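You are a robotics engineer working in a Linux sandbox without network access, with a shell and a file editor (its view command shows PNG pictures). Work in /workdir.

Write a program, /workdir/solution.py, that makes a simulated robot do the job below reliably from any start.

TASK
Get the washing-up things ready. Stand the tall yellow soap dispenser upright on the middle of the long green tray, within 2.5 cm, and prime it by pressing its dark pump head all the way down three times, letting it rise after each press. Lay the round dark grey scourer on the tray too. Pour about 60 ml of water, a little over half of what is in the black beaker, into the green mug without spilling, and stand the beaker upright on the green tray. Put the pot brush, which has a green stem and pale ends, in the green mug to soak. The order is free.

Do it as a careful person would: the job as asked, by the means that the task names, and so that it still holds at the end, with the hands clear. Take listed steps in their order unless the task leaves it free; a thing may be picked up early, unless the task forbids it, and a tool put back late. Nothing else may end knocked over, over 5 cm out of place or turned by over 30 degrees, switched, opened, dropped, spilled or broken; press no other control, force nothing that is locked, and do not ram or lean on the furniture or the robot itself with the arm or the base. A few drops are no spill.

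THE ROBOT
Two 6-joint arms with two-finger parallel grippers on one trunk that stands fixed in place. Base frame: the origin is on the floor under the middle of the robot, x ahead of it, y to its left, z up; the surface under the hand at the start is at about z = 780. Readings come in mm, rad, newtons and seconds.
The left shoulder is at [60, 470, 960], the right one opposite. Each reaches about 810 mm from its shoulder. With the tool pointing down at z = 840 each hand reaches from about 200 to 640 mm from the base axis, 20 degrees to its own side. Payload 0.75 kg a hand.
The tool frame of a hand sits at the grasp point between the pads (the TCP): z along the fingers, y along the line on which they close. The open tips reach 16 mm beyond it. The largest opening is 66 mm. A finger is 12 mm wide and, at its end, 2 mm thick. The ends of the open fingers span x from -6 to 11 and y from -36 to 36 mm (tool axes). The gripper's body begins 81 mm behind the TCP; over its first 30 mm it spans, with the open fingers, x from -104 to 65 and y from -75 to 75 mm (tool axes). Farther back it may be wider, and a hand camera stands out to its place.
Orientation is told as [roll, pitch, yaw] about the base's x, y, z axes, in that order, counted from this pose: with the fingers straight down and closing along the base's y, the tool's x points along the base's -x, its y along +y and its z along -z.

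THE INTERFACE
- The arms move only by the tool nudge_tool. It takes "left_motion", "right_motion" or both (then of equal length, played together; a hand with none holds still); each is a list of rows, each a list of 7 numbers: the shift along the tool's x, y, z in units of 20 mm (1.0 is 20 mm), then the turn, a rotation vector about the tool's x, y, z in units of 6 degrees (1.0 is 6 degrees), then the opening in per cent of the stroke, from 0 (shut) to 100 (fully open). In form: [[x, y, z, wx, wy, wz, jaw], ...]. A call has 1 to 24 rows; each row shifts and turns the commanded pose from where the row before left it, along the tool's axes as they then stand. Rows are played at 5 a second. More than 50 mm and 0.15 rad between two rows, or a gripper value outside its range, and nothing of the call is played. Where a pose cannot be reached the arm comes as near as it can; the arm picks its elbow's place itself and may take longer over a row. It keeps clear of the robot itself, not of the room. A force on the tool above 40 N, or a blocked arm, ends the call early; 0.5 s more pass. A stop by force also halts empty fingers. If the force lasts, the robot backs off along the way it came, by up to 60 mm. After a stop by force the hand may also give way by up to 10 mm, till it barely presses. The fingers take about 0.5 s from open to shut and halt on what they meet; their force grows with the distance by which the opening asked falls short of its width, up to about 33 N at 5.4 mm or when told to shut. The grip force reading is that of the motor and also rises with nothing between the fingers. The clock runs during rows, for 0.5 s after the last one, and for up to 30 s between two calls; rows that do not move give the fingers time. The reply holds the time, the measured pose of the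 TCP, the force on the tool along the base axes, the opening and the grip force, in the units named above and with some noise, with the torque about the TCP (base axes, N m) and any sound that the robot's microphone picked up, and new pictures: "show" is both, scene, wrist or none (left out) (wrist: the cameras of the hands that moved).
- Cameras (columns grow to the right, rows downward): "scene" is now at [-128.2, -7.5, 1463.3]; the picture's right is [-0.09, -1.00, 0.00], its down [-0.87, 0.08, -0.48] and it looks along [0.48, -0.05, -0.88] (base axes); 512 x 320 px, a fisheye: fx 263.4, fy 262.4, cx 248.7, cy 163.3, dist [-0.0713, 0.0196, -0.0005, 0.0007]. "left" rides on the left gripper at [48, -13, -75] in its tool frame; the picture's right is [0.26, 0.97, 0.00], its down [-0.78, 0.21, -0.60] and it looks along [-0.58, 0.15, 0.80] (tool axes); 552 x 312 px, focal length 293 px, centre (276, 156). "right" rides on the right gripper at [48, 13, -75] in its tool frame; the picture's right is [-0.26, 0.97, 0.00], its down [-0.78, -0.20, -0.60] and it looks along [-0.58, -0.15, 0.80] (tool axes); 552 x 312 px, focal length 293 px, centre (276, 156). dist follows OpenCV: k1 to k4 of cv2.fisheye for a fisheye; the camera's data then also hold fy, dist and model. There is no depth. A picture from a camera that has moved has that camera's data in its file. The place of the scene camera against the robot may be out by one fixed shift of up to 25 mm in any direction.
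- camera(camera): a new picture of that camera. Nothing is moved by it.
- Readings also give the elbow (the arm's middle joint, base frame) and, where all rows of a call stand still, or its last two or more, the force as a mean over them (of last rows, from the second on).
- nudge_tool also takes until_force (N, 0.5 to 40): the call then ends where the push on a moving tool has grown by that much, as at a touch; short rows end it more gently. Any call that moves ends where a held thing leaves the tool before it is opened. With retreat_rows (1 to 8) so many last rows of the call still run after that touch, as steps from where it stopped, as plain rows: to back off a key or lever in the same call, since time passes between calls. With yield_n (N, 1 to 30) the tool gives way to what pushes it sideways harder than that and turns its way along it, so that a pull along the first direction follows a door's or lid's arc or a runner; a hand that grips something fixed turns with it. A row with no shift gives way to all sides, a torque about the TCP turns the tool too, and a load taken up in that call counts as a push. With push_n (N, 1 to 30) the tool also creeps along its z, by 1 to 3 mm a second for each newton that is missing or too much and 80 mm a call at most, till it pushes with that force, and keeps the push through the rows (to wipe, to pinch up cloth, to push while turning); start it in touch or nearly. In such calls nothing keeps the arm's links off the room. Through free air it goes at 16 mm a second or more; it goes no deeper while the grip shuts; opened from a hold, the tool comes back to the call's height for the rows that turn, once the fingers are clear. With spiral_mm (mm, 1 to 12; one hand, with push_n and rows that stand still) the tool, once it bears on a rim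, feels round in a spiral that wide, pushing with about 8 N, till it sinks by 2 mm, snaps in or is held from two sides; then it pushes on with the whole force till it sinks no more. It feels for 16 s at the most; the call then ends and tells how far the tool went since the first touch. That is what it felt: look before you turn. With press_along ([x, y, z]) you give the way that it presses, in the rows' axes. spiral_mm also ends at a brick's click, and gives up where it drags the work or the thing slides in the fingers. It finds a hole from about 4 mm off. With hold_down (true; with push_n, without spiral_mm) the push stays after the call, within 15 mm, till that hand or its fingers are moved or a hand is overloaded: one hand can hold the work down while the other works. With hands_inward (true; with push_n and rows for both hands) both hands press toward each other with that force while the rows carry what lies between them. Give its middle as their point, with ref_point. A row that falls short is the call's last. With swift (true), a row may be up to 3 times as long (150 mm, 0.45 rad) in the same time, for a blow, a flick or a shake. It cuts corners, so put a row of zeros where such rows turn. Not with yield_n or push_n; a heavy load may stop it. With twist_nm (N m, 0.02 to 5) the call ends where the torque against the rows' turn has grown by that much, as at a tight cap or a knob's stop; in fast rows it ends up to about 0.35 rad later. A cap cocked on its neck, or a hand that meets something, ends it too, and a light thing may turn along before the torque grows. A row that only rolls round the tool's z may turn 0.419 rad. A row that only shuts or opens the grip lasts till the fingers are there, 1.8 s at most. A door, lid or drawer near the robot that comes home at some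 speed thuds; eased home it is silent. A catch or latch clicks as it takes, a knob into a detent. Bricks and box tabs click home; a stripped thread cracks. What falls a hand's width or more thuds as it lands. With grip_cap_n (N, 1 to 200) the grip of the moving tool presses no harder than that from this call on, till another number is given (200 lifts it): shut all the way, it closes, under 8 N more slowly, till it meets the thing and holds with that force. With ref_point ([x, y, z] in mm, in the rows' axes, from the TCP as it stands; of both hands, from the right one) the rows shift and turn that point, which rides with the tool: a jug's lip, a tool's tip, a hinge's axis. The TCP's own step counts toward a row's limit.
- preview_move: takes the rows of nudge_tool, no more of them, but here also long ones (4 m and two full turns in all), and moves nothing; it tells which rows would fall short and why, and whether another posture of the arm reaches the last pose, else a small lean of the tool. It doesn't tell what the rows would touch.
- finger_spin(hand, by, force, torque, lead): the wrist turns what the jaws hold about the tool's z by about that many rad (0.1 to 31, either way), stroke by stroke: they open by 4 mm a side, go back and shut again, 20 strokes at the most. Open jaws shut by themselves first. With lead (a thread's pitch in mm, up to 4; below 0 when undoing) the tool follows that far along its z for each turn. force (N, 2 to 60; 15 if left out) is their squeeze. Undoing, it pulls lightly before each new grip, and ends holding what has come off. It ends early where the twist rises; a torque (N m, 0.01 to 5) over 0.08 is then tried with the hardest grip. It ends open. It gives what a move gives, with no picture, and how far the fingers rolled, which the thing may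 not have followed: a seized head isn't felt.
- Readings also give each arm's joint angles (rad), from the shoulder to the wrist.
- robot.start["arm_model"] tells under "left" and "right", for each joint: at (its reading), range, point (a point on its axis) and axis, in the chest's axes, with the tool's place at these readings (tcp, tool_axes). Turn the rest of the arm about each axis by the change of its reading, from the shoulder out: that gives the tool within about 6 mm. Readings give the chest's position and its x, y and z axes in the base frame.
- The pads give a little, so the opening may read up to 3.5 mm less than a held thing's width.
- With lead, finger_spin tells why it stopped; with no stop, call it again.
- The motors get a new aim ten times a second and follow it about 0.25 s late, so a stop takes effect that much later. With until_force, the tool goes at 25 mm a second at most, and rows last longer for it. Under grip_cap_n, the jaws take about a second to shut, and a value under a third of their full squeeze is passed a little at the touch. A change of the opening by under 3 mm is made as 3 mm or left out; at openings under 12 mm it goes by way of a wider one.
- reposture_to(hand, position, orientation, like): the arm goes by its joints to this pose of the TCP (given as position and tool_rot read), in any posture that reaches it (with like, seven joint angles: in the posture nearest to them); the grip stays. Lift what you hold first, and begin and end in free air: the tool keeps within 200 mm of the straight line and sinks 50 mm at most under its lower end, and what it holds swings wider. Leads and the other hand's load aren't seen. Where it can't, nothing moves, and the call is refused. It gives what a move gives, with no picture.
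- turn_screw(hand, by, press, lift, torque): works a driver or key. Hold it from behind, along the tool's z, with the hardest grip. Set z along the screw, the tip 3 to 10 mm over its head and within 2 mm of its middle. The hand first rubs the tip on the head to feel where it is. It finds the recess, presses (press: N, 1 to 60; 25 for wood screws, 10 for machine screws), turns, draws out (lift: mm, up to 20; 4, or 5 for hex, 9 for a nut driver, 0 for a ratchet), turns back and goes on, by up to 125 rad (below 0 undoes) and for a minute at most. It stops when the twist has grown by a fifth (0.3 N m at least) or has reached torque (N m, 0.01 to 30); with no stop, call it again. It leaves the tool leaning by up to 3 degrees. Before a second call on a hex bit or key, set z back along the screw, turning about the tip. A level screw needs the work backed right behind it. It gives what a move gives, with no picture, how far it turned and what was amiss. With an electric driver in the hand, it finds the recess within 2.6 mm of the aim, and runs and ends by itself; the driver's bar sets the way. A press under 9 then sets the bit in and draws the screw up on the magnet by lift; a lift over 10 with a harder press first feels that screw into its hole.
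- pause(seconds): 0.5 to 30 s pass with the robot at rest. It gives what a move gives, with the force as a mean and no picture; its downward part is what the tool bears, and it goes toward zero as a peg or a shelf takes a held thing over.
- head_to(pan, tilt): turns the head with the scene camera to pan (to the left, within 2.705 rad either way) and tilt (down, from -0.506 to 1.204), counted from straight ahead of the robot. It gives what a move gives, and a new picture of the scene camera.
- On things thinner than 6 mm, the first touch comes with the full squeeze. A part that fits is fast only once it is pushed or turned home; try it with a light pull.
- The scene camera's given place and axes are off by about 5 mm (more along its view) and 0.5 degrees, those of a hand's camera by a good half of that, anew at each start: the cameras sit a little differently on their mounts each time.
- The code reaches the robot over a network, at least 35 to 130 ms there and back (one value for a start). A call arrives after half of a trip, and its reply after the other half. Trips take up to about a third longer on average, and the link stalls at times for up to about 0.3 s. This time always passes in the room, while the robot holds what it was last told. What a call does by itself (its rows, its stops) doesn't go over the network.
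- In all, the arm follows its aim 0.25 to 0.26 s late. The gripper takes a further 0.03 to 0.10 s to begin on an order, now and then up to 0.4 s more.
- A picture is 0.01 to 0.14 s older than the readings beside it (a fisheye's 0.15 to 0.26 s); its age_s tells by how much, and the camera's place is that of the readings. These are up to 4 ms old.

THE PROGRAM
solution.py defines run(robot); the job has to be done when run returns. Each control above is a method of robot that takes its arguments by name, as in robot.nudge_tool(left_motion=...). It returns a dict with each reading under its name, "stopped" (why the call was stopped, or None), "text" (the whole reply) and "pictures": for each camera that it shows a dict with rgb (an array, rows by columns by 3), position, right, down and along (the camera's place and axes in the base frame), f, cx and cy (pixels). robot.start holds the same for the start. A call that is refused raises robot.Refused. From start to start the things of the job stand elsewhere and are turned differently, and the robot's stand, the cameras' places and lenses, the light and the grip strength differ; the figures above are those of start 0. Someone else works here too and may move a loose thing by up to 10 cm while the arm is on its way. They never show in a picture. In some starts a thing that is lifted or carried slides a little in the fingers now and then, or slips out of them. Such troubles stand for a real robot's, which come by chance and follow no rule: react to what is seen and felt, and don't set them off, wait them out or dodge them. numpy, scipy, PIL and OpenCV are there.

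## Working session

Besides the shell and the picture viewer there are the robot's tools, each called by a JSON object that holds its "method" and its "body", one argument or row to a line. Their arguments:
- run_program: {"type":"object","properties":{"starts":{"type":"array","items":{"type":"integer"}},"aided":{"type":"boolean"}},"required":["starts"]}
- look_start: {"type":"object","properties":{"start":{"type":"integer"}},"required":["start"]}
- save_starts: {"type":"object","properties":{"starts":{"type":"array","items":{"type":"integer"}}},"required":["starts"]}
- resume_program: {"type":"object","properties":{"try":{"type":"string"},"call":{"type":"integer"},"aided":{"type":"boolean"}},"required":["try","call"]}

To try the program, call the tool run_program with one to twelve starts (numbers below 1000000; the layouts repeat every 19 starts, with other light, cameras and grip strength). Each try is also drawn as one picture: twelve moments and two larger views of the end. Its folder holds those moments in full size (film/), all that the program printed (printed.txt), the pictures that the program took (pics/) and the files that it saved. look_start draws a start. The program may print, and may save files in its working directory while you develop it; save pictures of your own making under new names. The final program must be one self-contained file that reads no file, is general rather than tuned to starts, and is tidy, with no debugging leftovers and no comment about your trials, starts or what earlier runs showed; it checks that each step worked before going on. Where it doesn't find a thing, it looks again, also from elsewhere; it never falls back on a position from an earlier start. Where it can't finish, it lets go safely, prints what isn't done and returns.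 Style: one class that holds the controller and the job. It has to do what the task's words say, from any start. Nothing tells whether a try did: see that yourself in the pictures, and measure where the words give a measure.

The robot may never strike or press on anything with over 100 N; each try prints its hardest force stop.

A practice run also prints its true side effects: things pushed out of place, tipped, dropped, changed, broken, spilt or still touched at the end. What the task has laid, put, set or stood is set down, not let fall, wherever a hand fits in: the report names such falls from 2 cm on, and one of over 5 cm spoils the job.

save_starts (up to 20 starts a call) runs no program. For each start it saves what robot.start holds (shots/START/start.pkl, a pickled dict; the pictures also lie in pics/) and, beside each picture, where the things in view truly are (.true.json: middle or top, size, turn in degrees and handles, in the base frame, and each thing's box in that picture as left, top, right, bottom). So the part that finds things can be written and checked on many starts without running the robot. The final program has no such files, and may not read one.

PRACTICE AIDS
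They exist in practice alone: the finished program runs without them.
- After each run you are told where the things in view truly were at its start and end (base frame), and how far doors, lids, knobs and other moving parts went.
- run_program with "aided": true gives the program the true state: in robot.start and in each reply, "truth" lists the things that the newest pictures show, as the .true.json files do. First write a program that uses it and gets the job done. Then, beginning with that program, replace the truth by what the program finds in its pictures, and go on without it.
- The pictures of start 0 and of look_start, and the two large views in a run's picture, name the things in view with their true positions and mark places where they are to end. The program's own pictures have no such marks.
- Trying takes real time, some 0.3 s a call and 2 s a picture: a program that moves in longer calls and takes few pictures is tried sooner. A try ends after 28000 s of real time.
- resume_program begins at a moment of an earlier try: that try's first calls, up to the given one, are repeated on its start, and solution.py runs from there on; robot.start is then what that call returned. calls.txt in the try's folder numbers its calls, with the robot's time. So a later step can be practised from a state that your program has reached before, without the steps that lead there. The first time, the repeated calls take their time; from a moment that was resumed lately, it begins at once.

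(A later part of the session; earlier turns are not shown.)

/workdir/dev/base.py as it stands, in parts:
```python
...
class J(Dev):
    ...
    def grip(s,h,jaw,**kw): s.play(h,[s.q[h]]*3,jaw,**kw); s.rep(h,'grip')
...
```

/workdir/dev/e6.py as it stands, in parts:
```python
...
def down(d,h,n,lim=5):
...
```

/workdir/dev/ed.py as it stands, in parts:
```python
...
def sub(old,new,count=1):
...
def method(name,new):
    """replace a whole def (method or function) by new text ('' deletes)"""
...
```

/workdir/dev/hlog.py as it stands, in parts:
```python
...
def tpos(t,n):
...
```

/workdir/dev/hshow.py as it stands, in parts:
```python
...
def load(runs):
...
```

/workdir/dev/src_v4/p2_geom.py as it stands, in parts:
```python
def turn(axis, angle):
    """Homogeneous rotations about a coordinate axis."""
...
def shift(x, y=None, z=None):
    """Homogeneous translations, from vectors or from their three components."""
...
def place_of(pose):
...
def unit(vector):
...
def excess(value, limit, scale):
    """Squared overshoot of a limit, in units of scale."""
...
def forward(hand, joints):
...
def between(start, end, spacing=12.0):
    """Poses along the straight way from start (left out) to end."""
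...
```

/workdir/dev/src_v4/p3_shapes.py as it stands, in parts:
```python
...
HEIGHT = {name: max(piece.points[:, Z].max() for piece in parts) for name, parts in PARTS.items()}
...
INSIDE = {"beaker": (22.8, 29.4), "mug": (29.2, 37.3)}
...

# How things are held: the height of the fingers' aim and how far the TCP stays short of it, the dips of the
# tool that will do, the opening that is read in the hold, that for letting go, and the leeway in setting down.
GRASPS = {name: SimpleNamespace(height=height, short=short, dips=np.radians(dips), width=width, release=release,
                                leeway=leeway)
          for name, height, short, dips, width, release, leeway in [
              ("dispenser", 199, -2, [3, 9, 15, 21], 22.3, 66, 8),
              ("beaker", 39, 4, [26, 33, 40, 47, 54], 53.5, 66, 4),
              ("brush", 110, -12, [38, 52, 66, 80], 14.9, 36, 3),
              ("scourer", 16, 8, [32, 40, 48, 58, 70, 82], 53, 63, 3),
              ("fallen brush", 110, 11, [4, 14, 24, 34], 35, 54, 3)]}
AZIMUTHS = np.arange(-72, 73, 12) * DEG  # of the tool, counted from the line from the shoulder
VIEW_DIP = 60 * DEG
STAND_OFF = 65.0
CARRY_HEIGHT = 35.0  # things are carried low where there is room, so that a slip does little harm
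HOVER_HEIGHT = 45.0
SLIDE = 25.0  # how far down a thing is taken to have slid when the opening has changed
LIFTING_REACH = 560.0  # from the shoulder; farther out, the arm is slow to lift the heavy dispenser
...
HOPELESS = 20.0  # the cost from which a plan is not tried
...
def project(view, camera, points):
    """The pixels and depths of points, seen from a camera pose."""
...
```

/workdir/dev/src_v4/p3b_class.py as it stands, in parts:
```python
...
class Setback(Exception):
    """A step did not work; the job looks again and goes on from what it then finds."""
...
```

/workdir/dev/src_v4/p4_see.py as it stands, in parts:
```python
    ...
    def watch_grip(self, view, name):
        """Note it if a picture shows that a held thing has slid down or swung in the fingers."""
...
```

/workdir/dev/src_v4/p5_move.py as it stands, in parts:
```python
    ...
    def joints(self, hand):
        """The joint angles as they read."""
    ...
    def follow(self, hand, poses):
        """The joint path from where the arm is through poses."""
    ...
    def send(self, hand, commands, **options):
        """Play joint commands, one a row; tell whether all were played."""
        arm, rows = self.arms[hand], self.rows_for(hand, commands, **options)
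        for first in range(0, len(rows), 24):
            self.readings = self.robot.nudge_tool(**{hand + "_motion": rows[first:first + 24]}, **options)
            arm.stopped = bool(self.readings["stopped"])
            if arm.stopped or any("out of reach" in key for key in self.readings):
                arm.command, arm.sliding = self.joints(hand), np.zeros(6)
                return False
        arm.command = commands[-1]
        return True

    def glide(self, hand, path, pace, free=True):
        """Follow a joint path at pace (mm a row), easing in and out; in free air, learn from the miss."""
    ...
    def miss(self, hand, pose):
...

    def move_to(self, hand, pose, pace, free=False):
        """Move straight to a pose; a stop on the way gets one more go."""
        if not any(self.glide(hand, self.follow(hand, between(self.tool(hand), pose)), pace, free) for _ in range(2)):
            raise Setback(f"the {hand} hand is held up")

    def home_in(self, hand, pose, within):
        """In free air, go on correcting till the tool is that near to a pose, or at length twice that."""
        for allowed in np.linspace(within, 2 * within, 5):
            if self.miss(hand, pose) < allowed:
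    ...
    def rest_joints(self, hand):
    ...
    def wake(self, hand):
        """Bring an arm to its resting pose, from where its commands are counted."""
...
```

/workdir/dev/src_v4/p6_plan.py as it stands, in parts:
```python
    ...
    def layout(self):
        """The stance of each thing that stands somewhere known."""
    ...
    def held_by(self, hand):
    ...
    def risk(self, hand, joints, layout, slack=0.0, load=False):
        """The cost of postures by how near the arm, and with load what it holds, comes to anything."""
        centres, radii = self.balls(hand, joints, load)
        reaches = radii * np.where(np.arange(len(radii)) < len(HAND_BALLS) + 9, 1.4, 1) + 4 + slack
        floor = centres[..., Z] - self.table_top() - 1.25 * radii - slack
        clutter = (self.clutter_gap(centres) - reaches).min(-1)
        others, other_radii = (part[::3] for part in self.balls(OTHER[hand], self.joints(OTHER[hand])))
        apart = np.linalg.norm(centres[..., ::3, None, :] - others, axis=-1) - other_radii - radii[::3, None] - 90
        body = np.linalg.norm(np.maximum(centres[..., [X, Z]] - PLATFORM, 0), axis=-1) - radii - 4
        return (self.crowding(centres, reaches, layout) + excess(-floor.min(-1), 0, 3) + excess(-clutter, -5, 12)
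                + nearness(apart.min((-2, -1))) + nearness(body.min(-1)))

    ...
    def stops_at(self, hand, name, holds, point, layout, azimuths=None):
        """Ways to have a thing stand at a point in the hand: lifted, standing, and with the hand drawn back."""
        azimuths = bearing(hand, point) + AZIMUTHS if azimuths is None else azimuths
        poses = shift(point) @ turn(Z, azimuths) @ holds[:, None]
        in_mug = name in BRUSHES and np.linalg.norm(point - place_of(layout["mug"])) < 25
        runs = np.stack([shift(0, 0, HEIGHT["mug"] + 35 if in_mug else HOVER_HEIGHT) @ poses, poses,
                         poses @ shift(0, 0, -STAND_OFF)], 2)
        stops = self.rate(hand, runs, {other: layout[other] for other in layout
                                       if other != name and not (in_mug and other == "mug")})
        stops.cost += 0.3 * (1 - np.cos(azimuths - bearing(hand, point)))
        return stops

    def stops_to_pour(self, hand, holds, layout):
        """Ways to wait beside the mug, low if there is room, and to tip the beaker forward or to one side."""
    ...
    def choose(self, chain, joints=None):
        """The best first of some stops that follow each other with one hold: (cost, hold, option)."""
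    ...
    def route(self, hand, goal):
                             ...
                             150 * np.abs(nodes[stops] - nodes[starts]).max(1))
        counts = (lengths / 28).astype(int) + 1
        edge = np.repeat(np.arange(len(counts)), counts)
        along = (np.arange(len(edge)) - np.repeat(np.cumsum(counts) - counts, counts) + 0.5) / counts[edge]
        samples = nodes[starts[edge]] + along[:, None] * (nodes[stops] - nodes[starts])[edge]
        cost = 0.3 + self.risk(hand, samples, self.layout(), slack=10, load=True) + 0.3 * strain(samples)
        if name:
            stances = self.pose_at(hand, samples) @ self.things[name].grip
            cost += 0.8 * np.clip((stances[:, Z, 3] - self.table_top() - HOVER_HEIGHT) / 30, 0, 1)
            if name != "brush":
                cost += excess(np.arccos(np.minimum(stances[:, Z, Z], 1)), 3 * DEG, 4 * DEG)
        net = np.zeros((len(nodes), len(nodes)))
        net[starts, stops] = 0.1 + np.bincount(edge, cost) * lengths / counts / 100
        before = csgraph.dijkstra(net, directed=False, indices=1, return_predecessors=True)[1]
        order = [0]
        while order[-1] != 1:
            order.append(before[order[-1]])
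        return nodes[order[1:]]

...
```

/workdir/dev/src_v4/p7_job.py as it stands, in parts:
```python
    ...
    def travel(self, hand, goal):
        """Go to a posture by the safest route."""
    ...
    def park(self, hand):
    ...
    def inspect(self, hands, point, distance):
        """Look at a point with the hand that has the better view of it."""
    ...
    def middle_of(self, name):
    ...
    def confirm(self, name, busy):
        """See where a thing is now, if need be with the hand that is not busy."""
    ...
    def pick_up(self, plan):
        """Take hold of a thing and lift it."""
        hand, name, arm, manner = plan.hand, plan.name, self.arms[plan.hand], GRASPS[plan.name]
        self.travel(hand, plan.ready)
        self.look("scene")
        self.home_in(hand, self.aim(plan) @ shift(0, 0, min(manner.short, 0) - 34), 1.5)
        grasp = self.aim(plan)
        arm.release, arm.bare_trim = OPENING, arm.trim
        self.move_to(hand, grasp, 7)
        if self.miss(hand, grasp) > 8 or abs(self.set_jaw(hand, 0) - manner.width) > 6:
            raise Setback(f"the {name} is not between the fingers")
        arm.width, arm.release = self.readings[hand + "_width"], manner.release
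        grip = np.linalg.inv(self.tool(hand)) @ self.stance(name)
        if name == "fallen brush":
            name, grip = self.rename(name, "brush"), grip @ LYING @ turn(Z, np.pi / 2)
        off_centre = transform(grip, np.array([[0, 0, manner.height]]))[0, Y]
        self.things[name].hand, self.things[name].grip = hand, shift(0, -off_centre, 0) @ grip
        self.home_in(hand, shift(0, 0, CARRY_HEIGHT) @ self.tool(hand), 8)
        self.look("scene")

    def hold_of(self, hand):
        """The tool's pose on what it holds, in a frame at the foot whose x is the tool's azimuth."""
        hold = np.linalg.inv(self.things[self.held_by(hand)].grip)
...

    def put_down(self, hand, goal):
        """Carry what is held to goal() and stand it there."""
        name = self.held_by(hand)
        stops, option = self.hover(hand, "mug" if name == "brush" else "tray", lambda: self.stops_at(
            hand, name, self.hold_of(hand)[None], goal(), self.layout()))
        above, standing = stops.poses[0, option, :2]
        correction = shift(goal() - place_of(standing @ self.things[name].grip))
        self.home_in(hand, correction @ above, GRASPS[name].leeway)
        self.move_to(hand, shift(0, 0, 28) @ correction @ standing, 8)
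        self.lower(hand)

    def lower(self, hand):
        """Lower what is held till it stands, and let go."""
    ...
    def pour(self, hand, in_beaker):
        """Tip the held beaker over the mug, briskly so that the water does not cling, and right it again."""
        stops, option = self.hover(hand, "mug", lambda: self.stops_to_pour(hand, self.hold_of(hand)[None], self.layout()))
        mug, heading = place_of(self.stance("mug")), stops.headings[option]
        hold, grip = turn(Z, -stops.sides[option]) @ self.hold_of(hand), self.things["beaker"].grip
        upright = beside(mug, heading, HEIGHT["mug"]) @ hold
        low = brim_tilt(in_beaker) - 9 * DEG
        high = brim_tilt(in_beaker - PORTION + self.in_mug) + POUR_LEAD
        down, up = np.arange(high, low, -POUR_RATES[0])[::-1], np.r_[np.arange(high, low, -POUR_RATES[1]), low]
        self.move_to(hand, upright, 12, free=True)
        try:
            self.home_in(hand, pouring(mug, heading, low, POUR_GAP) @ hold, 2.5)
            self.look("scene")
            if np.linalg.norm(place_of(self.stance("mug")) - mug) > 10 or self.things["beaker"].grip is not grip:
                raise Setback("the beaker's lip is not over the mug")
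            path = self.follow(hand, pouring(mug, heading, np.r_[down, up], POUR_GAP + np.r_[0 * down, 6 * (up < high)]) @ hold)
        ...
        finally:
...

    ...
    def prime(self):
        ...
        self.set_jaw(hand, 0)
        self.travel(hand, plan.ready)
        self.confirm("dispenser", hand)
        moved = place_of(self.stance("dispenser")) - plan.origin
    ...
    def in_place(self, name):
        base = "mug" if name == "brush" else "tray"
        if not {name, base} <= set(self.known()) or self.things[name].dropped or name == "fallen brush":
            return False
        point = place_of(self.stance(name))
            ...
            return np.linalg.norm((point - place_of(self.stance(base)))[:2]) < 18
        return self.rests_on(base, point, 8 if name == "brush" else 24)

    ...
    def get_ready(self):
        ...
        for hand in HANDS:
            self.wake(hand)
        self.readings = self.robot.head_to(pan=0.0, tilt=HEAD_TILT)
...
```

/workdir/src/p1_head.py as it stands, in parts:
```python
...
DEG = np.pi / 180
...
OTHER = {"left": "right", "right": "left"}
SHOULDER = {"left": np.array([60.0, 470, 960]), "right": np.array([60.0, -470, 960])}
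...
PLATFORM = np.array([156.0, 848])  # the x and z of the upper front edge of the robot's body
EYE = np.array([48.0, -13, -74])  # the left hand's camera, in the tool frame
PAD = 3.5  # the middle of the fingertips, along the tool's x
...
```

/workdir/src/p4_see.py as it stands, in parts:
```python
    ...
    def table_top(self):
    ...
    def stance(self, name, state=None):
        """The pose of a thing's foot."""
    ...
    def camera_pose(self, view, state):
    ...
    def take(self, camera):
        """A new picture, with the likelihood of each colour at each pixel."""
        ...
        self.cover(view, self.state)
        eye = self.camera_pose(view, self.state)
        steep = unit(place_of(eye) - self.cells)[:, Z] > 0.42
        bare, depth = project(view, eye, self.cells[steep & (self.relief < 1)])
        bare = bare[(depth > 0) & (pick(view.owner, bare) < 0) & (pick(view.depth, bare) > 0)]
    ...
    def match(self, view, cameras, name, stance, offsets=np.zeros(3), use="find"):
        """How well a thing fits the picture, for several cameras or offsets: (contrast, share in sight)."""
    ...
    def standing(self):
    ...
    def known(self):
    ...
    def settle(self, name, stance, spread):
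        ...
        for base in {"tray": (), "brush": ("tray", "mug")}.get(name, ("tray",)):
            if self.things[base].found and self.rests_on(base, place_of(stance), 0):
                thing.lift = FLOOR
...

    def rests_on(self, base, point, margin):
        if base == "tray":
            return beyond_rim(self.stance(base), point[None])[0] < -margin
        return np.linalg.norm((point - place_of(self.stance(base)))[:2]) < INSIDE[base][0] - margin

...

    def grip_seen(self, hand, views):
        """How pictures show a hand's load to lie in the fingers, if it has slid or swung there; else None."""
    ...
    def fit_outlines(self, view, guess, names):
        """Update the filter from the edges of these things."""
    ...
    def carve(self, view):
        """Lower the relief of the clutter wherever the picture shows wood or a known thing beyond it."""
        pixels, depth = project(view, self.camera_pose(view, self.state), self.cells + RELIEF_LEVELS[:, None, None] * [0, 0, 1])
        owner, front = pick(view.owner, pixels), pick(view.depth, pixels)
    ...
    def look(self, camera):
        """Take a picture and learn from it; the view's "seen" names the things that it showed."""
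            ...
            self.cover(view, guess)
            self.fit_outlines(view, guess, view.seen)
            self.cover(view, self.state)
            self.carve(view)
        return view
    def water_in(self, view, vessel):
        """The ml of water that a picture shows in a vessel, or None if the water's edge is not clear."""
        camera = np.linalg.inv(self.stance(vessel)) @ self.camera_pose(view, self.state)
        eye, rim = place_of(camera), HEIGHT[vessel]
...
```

View /workdir/m0.png

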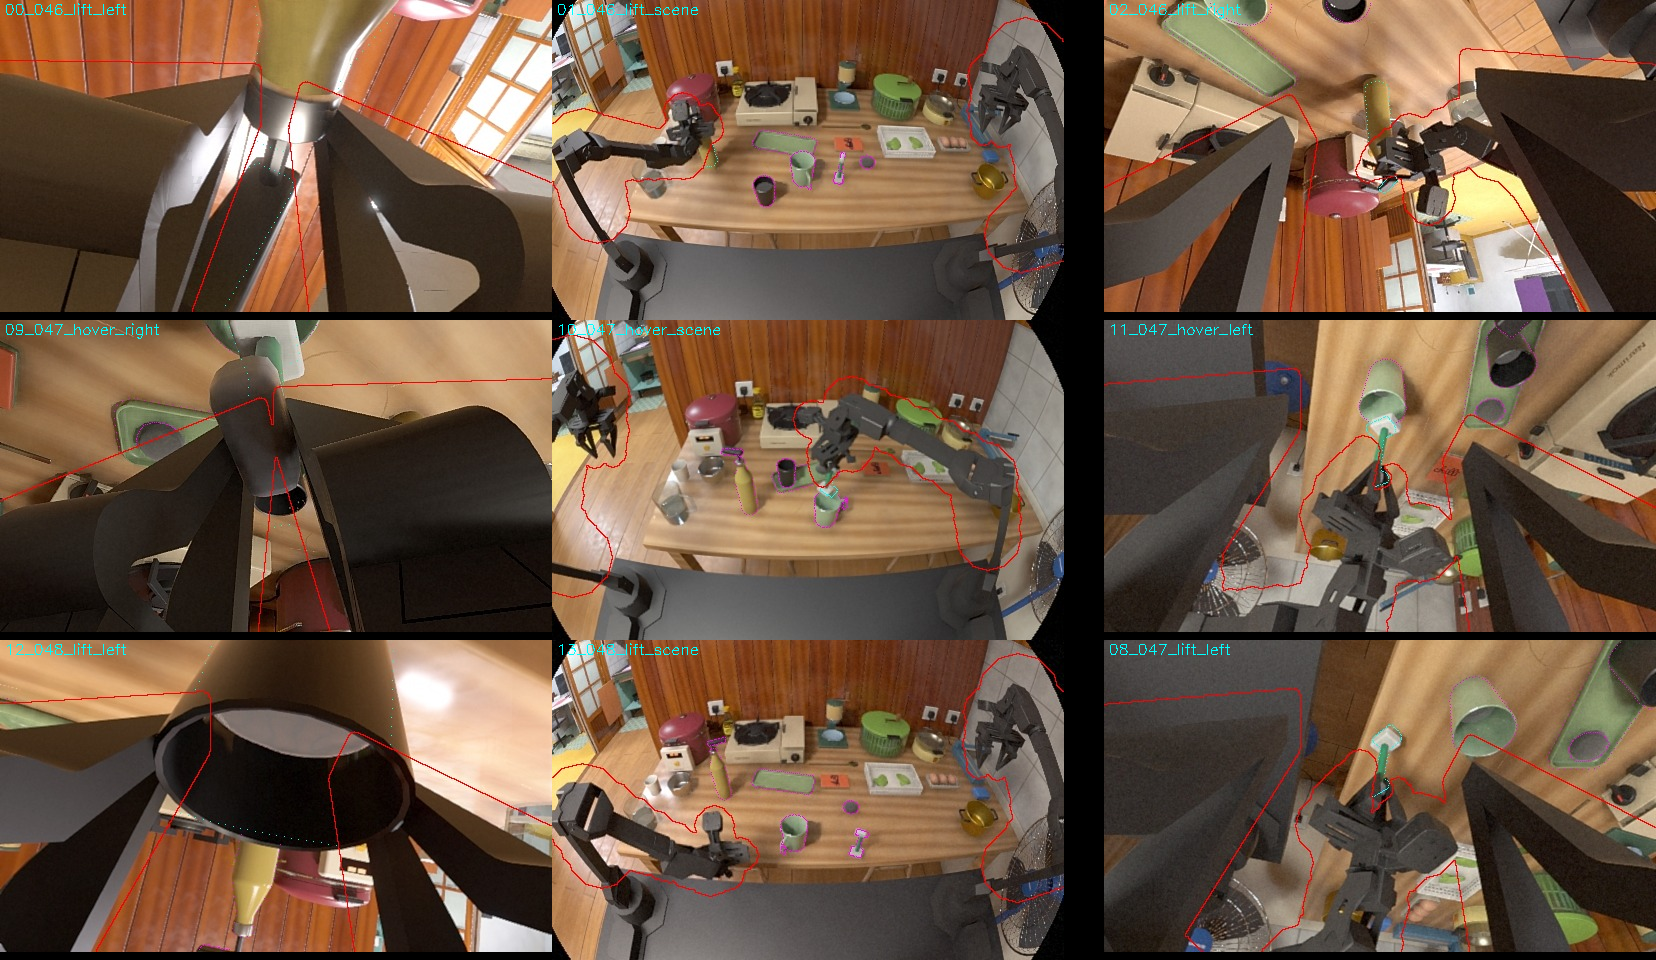

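```bash
cd /workdir; export OMP_NUM_THREADS=1 OPENBLAS_NUM_THREADS=1; cat > dev/gtest2.py <<'E'
__name__='x'; exec(open('/workdir/dev/hshow.py').read())
import itertools
np.set_printoptions(precision=2,linewidth=200)
for (r,tag),grp in itertools.groupby(load(sys.argv[1:]),lambda x:x[:2]):
    grp=list(grp); hand,name=grp[0][2:4]; w=grp[-1][5]; views=[g[6] for g in grp]; T=grp[1][7]
    E={n:place_of(w.stance(n))[:2]-tpos(T[n],n) for n in w.standing() if n in T}; print(r,tag,'frame',np.median(list(E.values()),0),'table',w.table_top(), T[name]['centre'],T.get('pump',{}).get('centre'),'foot',place_of(w.stance(name)),'tool',place_of(w.tool(hand)),'x',w.tool(hand)[:3,0])
    tool=w.tool(hand); grip=w.things[name].grip
    for v in views:
        use = "near" if v.camera == hand and name == "dispenser" else "find"
        print(' ',v.camera)
        for sl in (0,-9,-18):
            print('   slide',sl,np.array([w.match(v,w.camera_pose(v,w.state),name,tool@shift(grip[:3,2]*sl)@turn(Y,s*DEG)@grip,use=use)[0] for s in range(-21,22,3)]), 'share %.2f'%w.match(v,w.camera_pose(v,w.state),name,tool@grip,use=use)[1])
E
python dev/gtest2.py 046_start23 047_start33 048_start22
```

```text
046_start23 lift frame [ 3.03 -4.01] table 780.1026727608339 [525.0, 325.0, 900.0] [523.0, 325.0, 1038.0] foot [537.19 326.48 813.57] tool [ 541.5   327.69 1015.95] x [-0.06 -0.01 -1.  ]
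  left
   slide 0 [0.15 0.17 0.19 0.16 0.2  0.19 0.26 0.21 0.39 0.45 0.45 0.46 0.41 0.34 0.3 ] share 0.38
   slide -9 [0.29 0.35 0.31 0.33 0.29 0.34 0.4  0.44 0.47 0.5  0.51 0.5  0.47 0.37 0.35] share 0.38
   slide -18 [0.31 0.33 0.3  0.37 0.44 0.45 0.53 0.66 0.73 0.71 0.69 0.61 0.52 0.4  0.36] share 0.38
  scene
   slide 0 [-0.   -0.01  0.09  0.25  0.25  0.24  0.45  0.47  0.4   0.51  0.32  0.37  0.37  0.11  0.1 ] share 0.30
   slide -9 [ 0.04 -0.01  0.25  0.29  0.25  0.31  0.48  0.47  0.71  0.54  0.41  0.41  0.21  0.11  0.1 ] share 0.30
   slide -18 [-0.02 -0.01  0.2   0.28  0.39  0.3   0.49  0.65  0.72  0.83  0.49  0.32  0.28  0.13  0.02] share 0.30
  right
   slide 0 [-0.08 -0.04  0.   -0.04 -0.    0.21  0.48  0.69  0.36  0.14  0.1   0.06  0.04 -0.04 -0.13] share 0.65
   slide -9 [-0.1  -0.04 -0.04 -0.04  0.1   0.34  0.51  0.71  0.45  0.22  0.15  0.12  0.01 -0.04 -0.07] share 0.65
   slide -18 [-0.05 -0.04 -0.05  0.03  0.12  0.32  0.56  0.77  0.46  0.18  0.09  0.05 -0.03 -0.04 -0.05] share 0.65
046_start23 hover frame [ 2.96 -3.81] table 780.0972170065896 [624.0, 56.0, 913.0] [621.0, 55.0, 1050.0] foot [636.18  54.63 823.77] tool [ 639.83   50.41 1026.12] x [-0.05  0.04 -1.  ]
  left
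   slide 0 [0.37 0.34 0.35 0.35 0.36 0.41 0.45 0.5  0.41 0.42 0.4  0.36 0.32 0.21 0.23] share 0.46
   slide -9 [0.4  0.42 0.46 0.52 0.56 0.55 0.59 0.54 0.51 0.58 0.58 0.55 0.42 0.26 0.29] share 0.46
   slide -18 [0.21 0.29 0.37 0.47 0.51 0.54 0.64 0.67 0.68 0.73 0.58 0.53 0.54 0.38 0.4 ] share 0.46
  scene
   slide 0 [0.07 0.08 0.17 0.18 0.28 0.47 0.43 0.49 0.43 0.5  0.3  0.14 0.12 0.06 0.05] share 0.45
   slide -9 [-0.    0.13  0.14  0.31  0.29  0.42  0.43  0.62  0.6   0.5   0.26  0.18  0.16  0.02 -0.  ] share 0.45
   slide -18 [0.05 0.03 0.2  0.2  0.3  0.46 0.55 0.69 0.63 0.47 0.28 0.21 0.03 0.04 0.02] share 0.45
  right
   slide 0 [-0.1  -0.06 -0.05  0.02 -0.02  0.02  0.21  0.59  0.49  0.1   0.06 -0.01  0.04 -0.06 -0.09] share 0.69
   slide -9 [-0.11 -0.08 -0.05 -0.05 -0.08  0.06  0.24  0.64  0.49  0.21  0.12  0.01  0.05 -0.   -0.07] share 0.69
   slide -18 [-0.08 -0.15 -0.1  -0.    0.02  0.1   0.27  0.64  0.52  0.21  0.08  0.11  0.02 -0.02 -0.05] share 0.69
047_start33 lift frame [-1.81  0.61] table 778.2874792271822 [295.0, -183.0, 869.0] [451.0, 184.0, 1024.0] foot [ 293.86 -184.59  813.77] tool [ 295.7  -179.77  911.68] x [-0.4  -0.9  -0.17]
  right
   slide 0 [ 0.21  0.14  0.23  0.32  0.32  0.36  0.28  0.26  0.08  0.02  0.07  0.09  0.   -0.    0.  ] share 0.28
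   slide -9 [0.22 0.11 0.31 0.3  0.36 0.3  0.4  0.23 0.16 0.18 0.15 0.1  0.04 0.04 0.04] share 0.28
   slide -18 [0.09 0.26 0.33 0.4  0.36 0.35 0.19 0.13 0.23 0.14 0.16 0.05 0.05 0.05 0.05] share 0.28
  scene
   slide 0 [0.07 0.04 0.   0.1  0.07 0.07 0.   0.   0.   0.   0.   0.   0.   0.   0.  ] share 0.00
   slide -9 [ 0.13  0.18  0.26  0.23  0.26  0.16  0.08  0.    0.    0.    0.   -0.   -0.    0.   -0.  ] share 0.00
   slide -18 [ 0.1   0.12  0.14  0.3   0.43  0.31  0.21  0.08  0.06  0.09  0.1   0.04  0.04 -0.   -0.  ] share 0.00
  left
   slide 0 [ 0.13  0.25  0.37  0.59  0.59  0.61  0.43  0.47  0.15  0.02  0.07  0.18  0.15  0.   -0.  ] share 0.63
   slide -9 [ 0.24  0.26  0.42  0.59  0.65  0.72  0.64  0.48  0.3   0.16  0.15  0.06  0.11  0.16 -0.11] share 0.63
   slide -18 [ 0.2   0.27  0.32  0.42  0.49  0.52  0.53  0.33  0.24  0.22  0.05 -0.05  0.09  0.2   0.16] share 0.63
047_start33 hover frame [-1.81  0.67] table 778.2733099557428 [403.0, -77.0, 969.0] [451.0, 184.0, 1024.0] foot [400.51 -77.24 912.64] tool [ 403.9   -73.4  1010.55] x [-0.64 -0.75 -0.17]
  right
   slide 0 [ 0.25  0.16  0.14  0.42  0.4   0.45  0.31  0.26  0.14  0.2   0.16  0.11 -0.   -0.   -0.  ] share 0.27
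   slide -9 [0.36 0.16 0.45 0.42 0.39 0.35 0.32 0.25 0.16 0.24 0.08 0.02 0.02 0.02 0.02] share 0.27
   slide -18 [ 0.12  0.34  0.52  0.53  0.42  0.29  0.25  0.1   0.21  0.11  0.09 -0.02  0.02  0.01  0.01] share 0.27
  scene
   slide 0 [ 0.08  0.06 -0.    0.22  0.49  0.56  0.52  0.43  0.21  0.16  0.2   0.12  0.11 -0.08 -0.07] share 0.31
   slide -9 [ 0.14  0.16  0.39  0.58  0.86  0.78  0.61  0.36  0.28  0.27  0.17  0.11 -0.02 -0.1  -0.09] share 0.31
   slide -18 [ 0.12  0.28  0.42  0.63  0.6   0.45  0.13  0.13  0.17  0.09  0.05 -0.08 -0.11 -0.08 -0.04] share 0.31
  left
   slide 0 [ 0.02  0.07  0.14  0.31  0.62  0.64  0.5   0.3   0.2  -0.05 -0.05 -0.05  0.19 -0.07 -0.15] share 0.59
   slide -9 [0.05 0.09 0.22 0.32 0.53 0.62 0.7  0.47 0.18 0.11 0.04 0.14 0.05 0.14 0.02] share 0.59
   slide -18 [0.   0.06 0.13 0.22 0.27 0.44 0.44 0.38 0.27 0.14 0.01 0.11 0.18 0.06 0.07] share 0.59
048_start22 lift frame [-6.29 -1.07] table 779.3964512643964 [266.0, 206.0, 834.0] [571.0, 268.0, 1024.0] foot [256.2 201.5 794.3] tool [256.69 201.77 864.69] x [-0.71 -0.11 -0.69]
  left
   slide 0 [0.29 0.26 0.29 0.45 0.36 0.47 0.36 0.28 0.36 0.39 0.44 0.49 0.44 0.31 0.33] share 0.44
   slide -9 [0.23 0.19 0.36 0.11 0.11 0.   0.07 0.17 0.04 0.01 0.05 0.01 0.14 0.21 0.18] share 0.44
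   slide -18 [-0.15  0.1   0.06 -0.    0.02  0.02  0.09  0.05  0.15  0.11  0.18  0.06  0.05  0.06  0.14] share 0.44
  scene
   slide 0 [0. 0. 0. 0. 0. 0. 0. 0. 0. 0. 0. 0. 0. 0. 0.] share 0.00
   slide -9 [0. 0. 0. 0. 0. 0. 0. 0. 0. 0. 0. 0. 0. 0. 0.] share 0.00
   slide -18 [0. 0. 0. 0. 0. 0. 0. 0. 0. 0. 0. 0. 0. 0. 0.] share 0.00
```

```bash
cd /workdir; python - <<'E'
import cv2,numpy as np
a=cv2.imread('/tmp/h/02_046_lift_right.jpg')[0:220,40:400]; b=cv2.imread('/tmp/h/05_046_hover_right.jpg')[0:220,100:460]
cv2.imwrite('m0.png',cv2.resize(np.hstack([a,b]),None,fx=2.2,fy=2.2,interpolation=cv2.INTER_CUBIC))
E
ls -la m0.png
```

```text
-rw-r--r-- 1 agent agent 1100275 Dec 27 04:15 m0.png
```

View /workdir/m0.png

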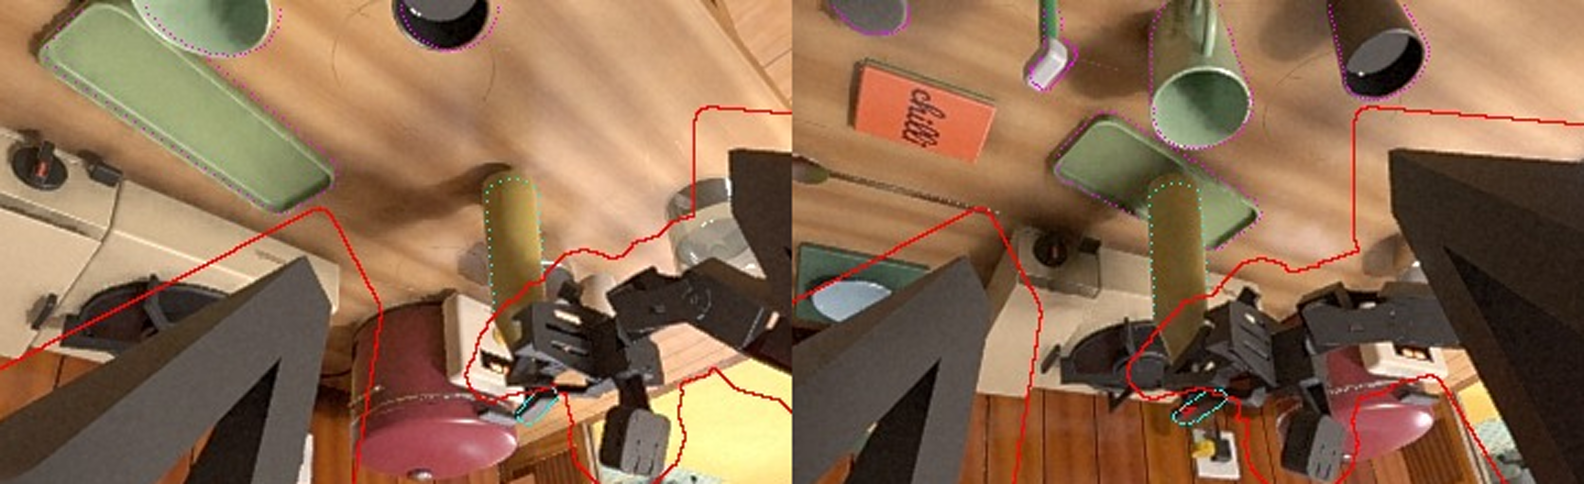

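```bash
cd /workdir; grep -n "" runs/041_start33/log.txt | sed -n '/BRING dispenser/,$p' | cut -c1-190 | head -60
```

```text
135:136 BRING dispenser left cost 0.1 dip 3
136:138  glide l 1 at [ 451.   66. 1029.] miss [ 0.5 -2.  -0.1] q [46. 39. 38. -1. 91.  3.] w 66.1
137:139 look left tra 0.93/0.8 mug!0.08/0.2 bea 0.79/0.9 bru 0.64/0.4 sco 0.92/1.0  | mug[-5.  -6.8] bru[-3.8 -7.2]
138:139 EXAMINE left dispenser
139:140  glide l 2 at [ 363.  205. 1063.] miss [-0.7 -0.6 -0.5] q [41.  7. 81.  0. 89.  3.] w 66.1
140:141 look left tra 0.91/0.6 dis 0.73/1.0 bea 0.76/0.9 sco 0.94/1.0  | mug[-5.  -6.8] bru[-4.  -6.9]
141:141 PICK_UP dispenser left cost 0.1 dip 3
142:143  glide l 2 at [380. 175. 985.] miss [0.4 2.3 1.3] q [  67.   14.  129. -107.   71.  144.] w 66.1
143:144 look scene tra 0.94/0.7 mug 0.67/0.8 bea 0.84/1.0 bru 0.42/0.6 sco 0.84/1.0  | mug[-3.9 -4.3] bru[-3.4 -6.2]
144:145 look left   | mug[-3.9 -4.4] bru[-3.3 -6.2]
145:146  glide l 3 at [408. 170. 981.] miss [-1.2 -1.  -1.6] q [  63.   17.  126. -112.   68.  145.] w 66.1
146:147  glide l 1 at [410. 172. 982.] miss [ 1.2  1.1 -0.6] q [  63.   17.  126. -112.   68.  145.] w 66.1
147:148 look left dis 0.56/0.2  | mug[-3.9 -4.4] bru[-3.2 -6.2]
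148:149  glide l 3 at [444. 170. 981.] miss [-0.2  0.2  0.1] q [  58.   19.  122. -115.   65.  145.] w 66.1
149:150  jaw l 0 22.0
150:151  glide l 3 at [ 445.  172. 1009.] miss [-1.   2.4 -7. ] q [  58.   14.  121. -112.   62.  138.] w 22.0
151:152   grip dispenser 0.52/0.2
152:152 look scene tra 0.86/0.7 mug 0.72/0.8 bea 0.67/1.0 bru 0.48/0.6 sco 0.84/1.0  | dis[-0.4  2.7] bru[-1.5 -5.5]
153:152 PUT_DOWN left
154:156   STOP stopped in row 6 (left hand): the force on the tool passed its limit at 40 N (the readings are from after the stop); the commanded pose is now the measured one []
155:156  glide l 3 at [ 585.  -28. 1006.] miss [ -7.1 -10.6 -24.5] q [  53.   49.   59. -107.   36.  114.] w 22.0
156:157   STOP stopped in row 15 (left hand): the force on the tool passed its limit at 40 N (the readings are from after the stop); the commanded pose is now the measured one []
157:157  glide l 1 at [ 595.  -25. 1017.] miss [  2.5  -7.3 -13.6] q [  52.   49.   58. -108.   34.  114.] w 22.0
158:158   STOP stopped in row 6 (left hand): the force on the tool passed its limit at 40 N (the readings are from after the stop); the commanded pose is now the measured one []
159:158  glide l 1 at [ 596.  -26. 1028.] miss [ 4.  -8.7 -2.4] q [  51.   49.   56. -109.   34.  114.] w 22.0
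160:158 SETBACK in put_down the left arm is held up
161:158 SETBACK in bring the left arm is held up
162:158 SET_ASIDE left
163:158 PUT_DOWN left
164:159   STOP stopped in row 16 (left hand): the force on the tool passed its limit at 40 N (the readings are from after the stop); the commanded pose is now the measured one []
165:159  glide l 2 at [ 590.  -38. 1035.] miss [187.4 -85.9   8.8] q [  52.   49.   57. -114.   33.  121.] w 22.0
166:160   STOP stopped in row 8 (left hand): the force on the tool passed its limit at 40 N (the readings are from after the stop); the commanded pose is now the measured one []
167:160  glide l 2 at [ 588.  -39. 1043.] miss [185.6 -87.4  16.2] q [  52.   49.   56. -116.   33.  122.] w 22.0
168:161   STOP stopped in row 15 (left hand): the force on the tool passed its limit at 40 N (the readings are from after the stop); the commanded pose is now the measured one []
169:161  glide l 3 at [ 580.  -46. 1047.] miss [177.3 -94.1  20.4] q [  53.   49.   57. -118.   35.  125.] w 22.0
170:161 SETBACK in put_down the left arm is held up
171:161 SETBACK in set_aside the left arm is held up
172:161 SET_ASIDE left
173:161 PUT_DOWN left
174:162   STOP stopped in row 7 (left hand): the force on the tool passed its limit at 40 N (the readings are from after the stop); the commanded pose is now the measured one []
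175:162  glide l 1 at [ 578.  -49. 1054.] miss [75.7 53.1 28.1] q [  53.   49.   56. -119.   35.  126.] w 22.0
176:163   STOP stopped in row 22 (left hand): the force on the tool passed its limit at 40 N (the readings are from after the stop); the commanded pose is now the measured one []
177:163   TRUE dispenser in hand [-12.5   5.4  -3.7] tilt -3.2 w 20.9 z 43.5
178:163  glide l 1 at [ 569.  -60. 1047.] miss [66.2 42.1 20.3] q [  54.   49.   57. -122.   33.  129.] w 20.9
179:164   STOP stopped in row 24 (left hand): the force on the tool passed its limit at 40 N (the readings are from after the stop); the commanded pose is now the measured one []
180:164  glide l 1 at [ 550.  -81. 1038.] miss [48.1 20.9 11.5] q [  55.   48.   59. -127.   30.  133.] w 20.9
181:164 SETBACK in put_down the left arm is held up
182:164 SETBACK in set_aside the left arm is held up
183:164 SET_ASIDE left
184:164 PUT_DOWN left
185:165   STOP stopped in row 15 (left hand): the force on the tool passed its limit at 40 N (the readings are from after the stop); the commanded pose is now the measured one []
186:165  glide l 2 at [ 551.  -77. 1037.] miss [ 147.7 -125.7   10.5] q [  55.   48.   60. -128.   32.  134.] w 20.9
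187:166   STOP stopped in row 15 (left hand): the force on the tool passed its limit at 40 N (the readings are from after the stop); the commanded pose is now the measured one []
188:166  glide l 2 at [ 548.  -74. 1031.] miss [ 144.8 -122.7    5. ] q [  55.   48.   61. -130.   34.  137.] w 20.9
189:167   STOP stopped in row 16 (left hand): the force on the tool passed its limit at 40 N (the readings are from after the stop); the commanded pose is now the measured one []
190:167  glide l 3 at [ 546.  -74. 1024.] miss [ 143.5 -122.8   -2.6] q [  55.   48.   61. -125.   33.  132.] w 20.9
191:167 SETBACK in put_down the left arm is held up
192:167 SETBACK in set_aside the left arm is held up
193:167 SET_ASIDE left
194:167 PUT_DOWN left
```

```bash
cd /workdir
cat > /tmp/e1.py <<'E'
exec(open('/workdir/dev/ed.py').read())
# views keep their own camera pose
sub('''        eye = self.camera_pose(view, self.state)
        steep = unit(place_of(eye) - self.cells)[:, Z] > 0.42
        bare, depth = project(view, eye, self.cells[steep & (self.relief < 1)])''','''        view.eye = self.camera_pose(view, self.state)
        steep = unit(place_of(view.eye) - self.cells)[:, Z] > 0.42
        bare, depth = project(view, view.eye, self.cells[steep & (self.relief < 1)])''')
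sub('''project(view, self.camera_pose(view, self.state), self.cells + RELIEF''','''project(view, view.eye, self.cells + RELIEF''')
sub('''            self.fit_outlines(view, guess, view.seen)
''','''            self.fit_outlines(view, guess, view.seen)
            view.eye = self.camera_pose(view, self.state)
''')
sub('''np.linalg.inv(self.stance(vessel)) @ self.camera_pose(view, self.state)''','''np.linalg.inv(self.stance(vessel)) @ view.eye''')
method('grip_seen','''    def watch_grip(self, hand, views):
        """See whether a hanging thing has slid or swung in the fingers, from these views and the hand's own."""
        name, tool = self.held_by(hand), self.tool(hand)
        grip, swings = self.things[name].grip, np.arange(-20, 21, 2) * DEG
        slides = np.array(list(itertools.product(range(-6, 7, 3), range(-39, 22, 3))))
        offsets = slides @ [np.cross([0, 1, 0], grip[:3, Z]), grip[:3, Z]]
        fit = -0.3 * np.abs(swings)[:, None] - np.abs(slides) @ [0.008, 0.002]
        for view in *views, self.take(hand):
            use = "near" if view.camera == hand and name == "dispenser" else "find"
            contrast, share = np.stack([self.match(view, view.eye, name, tool @ turn(Y, swing) @ grip,
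                                                   offsets @ tool[:3, :3].T, use) for swing in swings], 1)
            fit += contrast * np.sqrt(share)
        if fit.max() > fit[len(swings) // 2, np.abs(slides).max(1) <= 3].max() + 0.12:
            weights = np.exp((fit - fit.max()) / 0.03)
            weights /= weights.sum()
            self.things[name].grip = shift(weights.sum(0) @ offsets) @ turn(Y, weights.sum(1) @ swings) @ grip
''')
sub('''"""See whether a hanging''','''"""See whether a hanging''')
sub('''        return np.linalg.norm((point - place_of(self.stance(base)))[:2]) < INSIDE[base][0] - margin''',
'''        return np.linalg.norm((point - place_of(self.stance(base)))[:2]) < INSIDE[base][1] + 5''')
sub('''        return self.rests_on(base, point, 8 if name == "brush" else 24)''','''        return self.rests_on(base, point, 24)''')
sub('''    def rests_on(self, base, point, margin):
''','''    def rests_on(self, base, point, margin=0):
        """Whether a point is on the tray, by a margin, or in the mug, where a brush may lean as far as the rim."""
''')
sub('''self.rests_on(base, place_of(stance), 0)''','''self.rests_on(base, place_of(stance))''')
sub('''        if not {name, base} <= set(self.known()) or self.things[name].dropped or name == "fallen brush":
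            return False''','''        if not {name, base} <= set(self.known()) or name == "fallen brush" or self.things[name].dropped and base == "tray":
            return False''')
# hover heights
sub('''# How things are held: the height of the fingers' aim and how far the TCP stays short of it, the dips of the
# tool that will do, the opening that is read in the hold, that for letting go, and the leeway in setting down.
GRASPS = {name: SimpleNamespace(height=height, short=short, dips=np.radians(dips), width=width, release=release,
                                leeway=leeway)
          for name, height, short, dips, width, release, leeway in [
              ("dispenser", 199, -2, [3, 9, 15, 21], 22.3, 66, 8),
              ("beaker", 39, 4, [26, 33, 40, 47, 54], 53.5, 66, 4),
              ("brush", 110, -12, [38, 52, 66, 80], 14.9, 36, 3),
              ("scourer", 16, 8, [32, 40, 48, 58, 70, 82], 53, 63, 3),
              ("fallen brush", 110, 11, [4, 14, 24, 34], 35, 54, 3)]}
''','''# How things are held: the height of the fingers' aim and how far the TCP stays short of it, the dips of the
# tool that will do, the opening that is read in the hold and that for letting go, and for setting down the
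# height to come in at and the leeway.
GRASPS = {name: SimpleNamespace(height=height, short=short, dips=np.radians(dips), width=width, release=release,
                                hover=hover, leeway=leeway)
          for name, height, short, dips, width, release, hover, leeway in [
              ("dispenser", 199, -2, [3, 9, 15, 21], 22.3, 66, 58, 6),
              ("beaker", 39, 4, [26, 33, 40, 47, 54], 53.5, 66, 45, 4),
              ("brush", 110, -12, [38, 52, 66, 80], 14.9, 36, 45, 3),
              ("scourer", 16, 8, [32, 40, 48, 58, 70, 82], 53, 63, 45, 3),
              ("fallen brush", 110, 11, [4, 14, 24, 34], 35, 54, 45, 3)]}
HANGING = ("dispenser", "brush")  # held at the top, so that a small swing takes the foot far off
''')
sub('''HOVER_HEIGHT = 45.0
''','')
sub('''HEIGHT["mug"] + 35 if in_mug else HOVER_HEIGHT) @ poses''','''HEIGHT["mug"] + 35 if in_mug else GRASPS[name].hover) @ poses''')
sub('''self.table_top() - HOVER_HEIGHT) / 30''','''self.table_top() - GRASPS[name].hover) / 30''')
# mast
sub('''EYE = np''','''MAST = np.array([-130.0, 0, 150])  # the x, y and radius of the robot's neck and head
EYE = np''')
sub('''        body = np.linalg.norm(np.maximum(centres[..., [X, Z]] - PLATFORM, 0), axis=-1) - radii - 4
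''','''        body = np.minimum(np.linalg.norm(np.maximum(centres[..., [X, Z]] - PLATFORM, 0), axis=-1),
                          np.linalg.norm(centres[..., :2] - MAST[:2], axis=-1) - MAST[2]) - radii - 4
''')
# directed route
sub('''        net[starts, stops] = 0.1 + np.bincount(edge, cost) * lengths / counts / 100
        before = csgraph.dijkstra(net, directed=False, indices=1, return_predecessors=True)[1]
        order = [0]
        while order[-1] != 1:
            order.append(before[order[-1]])
        return nodes[order[1:]]''','''        net[starts, stops] = net[stops, starts] = 0.1 + np.bincount(edge, cost) * lengths / counts / 100
        if name == "dispenser":
            heavy = excess(np.linalg.norm((places - SHOULDER[hand])[:, :2], axis=1), LIFTING_REACH, 130)
            net += np.maximum(nodes[:, None, 1] - nodes[:, 1], 0) / DEG * np.maximum(heavy[:, None], heavy)
        onward = csgraph.dijkstra(net.T, indices=1, return_predecessors=True)[1]
        order = [0]
        while order[-1] != 1:
            order.append(onward[order[-1]])
        return nodes[order[1:]]''')
# resync
sub('''                arm.command, arm.sliding = self.joints(hand), np.zeros(6)
                return False''','''                arm.command, arm.sliding = self.joints(hand), np.zeros(6)
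                with contextlib.suppress(self.robot.Refused):
                    self.assume(hand, arm.command)
                return False''')
method('wake','''    def assume(self, hand, joints):
        """Command a posture outright, so that later rows are counted from a known pose."""
        pose = forward(hand, joints)
        angles = Rotation.from_matrix((pose @ turn(Y, np.pi))[:3, :3]).as_euler("xyz")
        self.readings = self.robot.reposture_to(hand=hand, position=place_of(pose).tolist(), orientation=angles.tolist(),
                                                like=np.insert(joints, 2, 0).tolist())
        self.arms[hand].command = joints
''')
sub('''self.wake(hand)''','''self.assume(hand, self.rest_joints(hand))''')
method('move_to','''    def move_to(self, hand, pose, pace, free=False):
        """Move straight to a pose; a stop on the way gets another go, and more as long as the tool gains ground."""
        left = np.inf
        while not self.glide(hand, self.follow(hand, between(self.tool(hand), pose)), pace, free):
            before, left = left, self.miss(hand, pose)
            if left > before - 3:
                raise Setback(f"the {hand} hand is held up")
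''')
method('confirm','''    def confirm(self, names, busy):
        """See where some things are now and how the busy hand's load hangs; the other hand helps where needed."""
        views, hanging = [self.look("scene")], self.held_by(busy) in HANGING
        if hanging or set(names) - set(views[0].seen):
            point = self.middle_of(names[0]) if names else place_of(self.stance(self.held_by(busy)))
            with contextlib.suppress(Setback):
                views.append(self.inspect([OTHER[busy]], point, 340))
            self.park(OTHER[busy])
            views[0] = self.look("scene")
        for name in set(names).difference(*(view.seen for view in views)):
            raise Setback(f"the {name} is not to be seen")
        if hanging:
            self.watch_grip(busy, views)
''')
sub('''self.confirm("dispenser", hand)''','''self.confirm(["dispenser"], hand)''')
sub('''        self.home_in(hand, shift(0, 0, CARRY_HEIGHT) @ self.tool(hand), 8)
        self.look("scene")
''','''        self.home_in(hand, shift(0, 0, CARRY_HEIGHT) @ self.tool(hand), 8)
        view = self.look("scene")
        if name in HANGING:
            self.watch_grip(hand, [view])
''')
method('hover','''    def hover(self, hand, bases, stops_for):
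        """Carry what is held to the best of some stops, again if their bases have moved: (stops, option)."""
        for _ in range(4):
            stops, before = stops_for(), self.layout()
            cost, _, option = self.choose([stops], self.joints(hand))
            if cost > HOPELESS:
                raise Setback(f"the {hand} hand cannot get to its goal")
            self.travel(hand, stops.joints[0, option, 0])
            self.confirm(bases, hand)
            stops = stops_for()
            if stops.cost[0, option] < cost + 5 and all(
                    np.linalg.norm(place_of(self.stance(base) - before[base])) < 8 for base in bases):
                return stops, option
        raise Setback("things do not stay in their places")
''')
method('put_down','''    def put_down(self, hand, goal):
        """Carry what is held to goal() and stand it there."""
        name = self.held_by(hand)
        bases = [base for base in ("mug", "tray") if base in self.known() and self.rests_on(base, goal())]
        stops, option = self.hover(hand, bases, lambda: self.stops_at(
            hand, name, self.hold_of(hand)[None], goal(), self.layout()))
        standing = stops.poses[0, option, 1]
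        height = max([place_of(self.tool(hand) - standing)[Z]] + [HEIGHT[base] + 12 for base in bases])
        self.home_in(hand, shift(0, 0, height) @ standing, GRASPS[name].leeway)
        self.move_to(hand, shift(0, 0, min(height, 28)) @ standing, 8)
        self.lower(hand)
''')
sub('''self.hover(hand, "mug", lambda: self.stops_to_pour(hand, self.hold_of(hand)[None], self.layout()))''','''self.hover(hand, ["mug"], lambda: self.stops_to_pour(hand, self.hold_of(hand)[None], self.layout()))''')
sub('''        hold, grip = turn(Z, -stops.sides[option]) @ self.hold_of(hand), self.things["beaker"].grip
''','''        hold = turn(Z, -stops.sides[option]) @ self.hold_of(hand)
''')
sub(''' - mug) > 10 or self.things["beaker"].grip is not grip:''',''' - mug) > 10:''')
E
cat dev/ed.py; python /tmp/e1.py; grep -n "HOVER_HEIGHT\|grip_seen\|wake" src/*
```

```text
import glob
def sub(old,new,count=1):
    hits=[f for f in sorted(glob.glob('/workdir/src/p*.py')) if old in open(f).read()]
    assert len(hits)==1,(len(hits),old[:70])
    s=open(hits[0]).read(); assert count==0 or s.count(old)==count,(s.count(old),old[:70])
    open(hits[0],'w').write(s.replace(old,new))
def method(name,new):
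    """replace a whole def (method or function) by new text ('' deletes)"""
    import re
    for f in sorted(glob.glob('/workdir/src/p*.py')):
        s=open(f).read(); m=re.search(r'^( *)def %s\(.*?(?=^\1(?:def |# |class )|^[^\s]|\Z)'%name,s[0:],re.S|re.M) if False else None
        L=s.split('\n')
        for i,l in enumerate(L):
            if re.match(r' *def %s\('%name,l) and len(l)-len(l.lstrip()) in (0,4):
                ind=len(l)-len(l.lstrip()); j=i+1
                while j<len(L) and (not L[j].strip() or len(L[j])-len(L[j].lstrip())>ind): j+=1
                k=j
                while not L[k-1].strip(): k-=1
                new=new.strip('\n')
                L[i:(k if new else j)]=new.split('\n') if new else []
                open(f,'w').write('\n'.join(L)); return
    raise KeyError(name)
```

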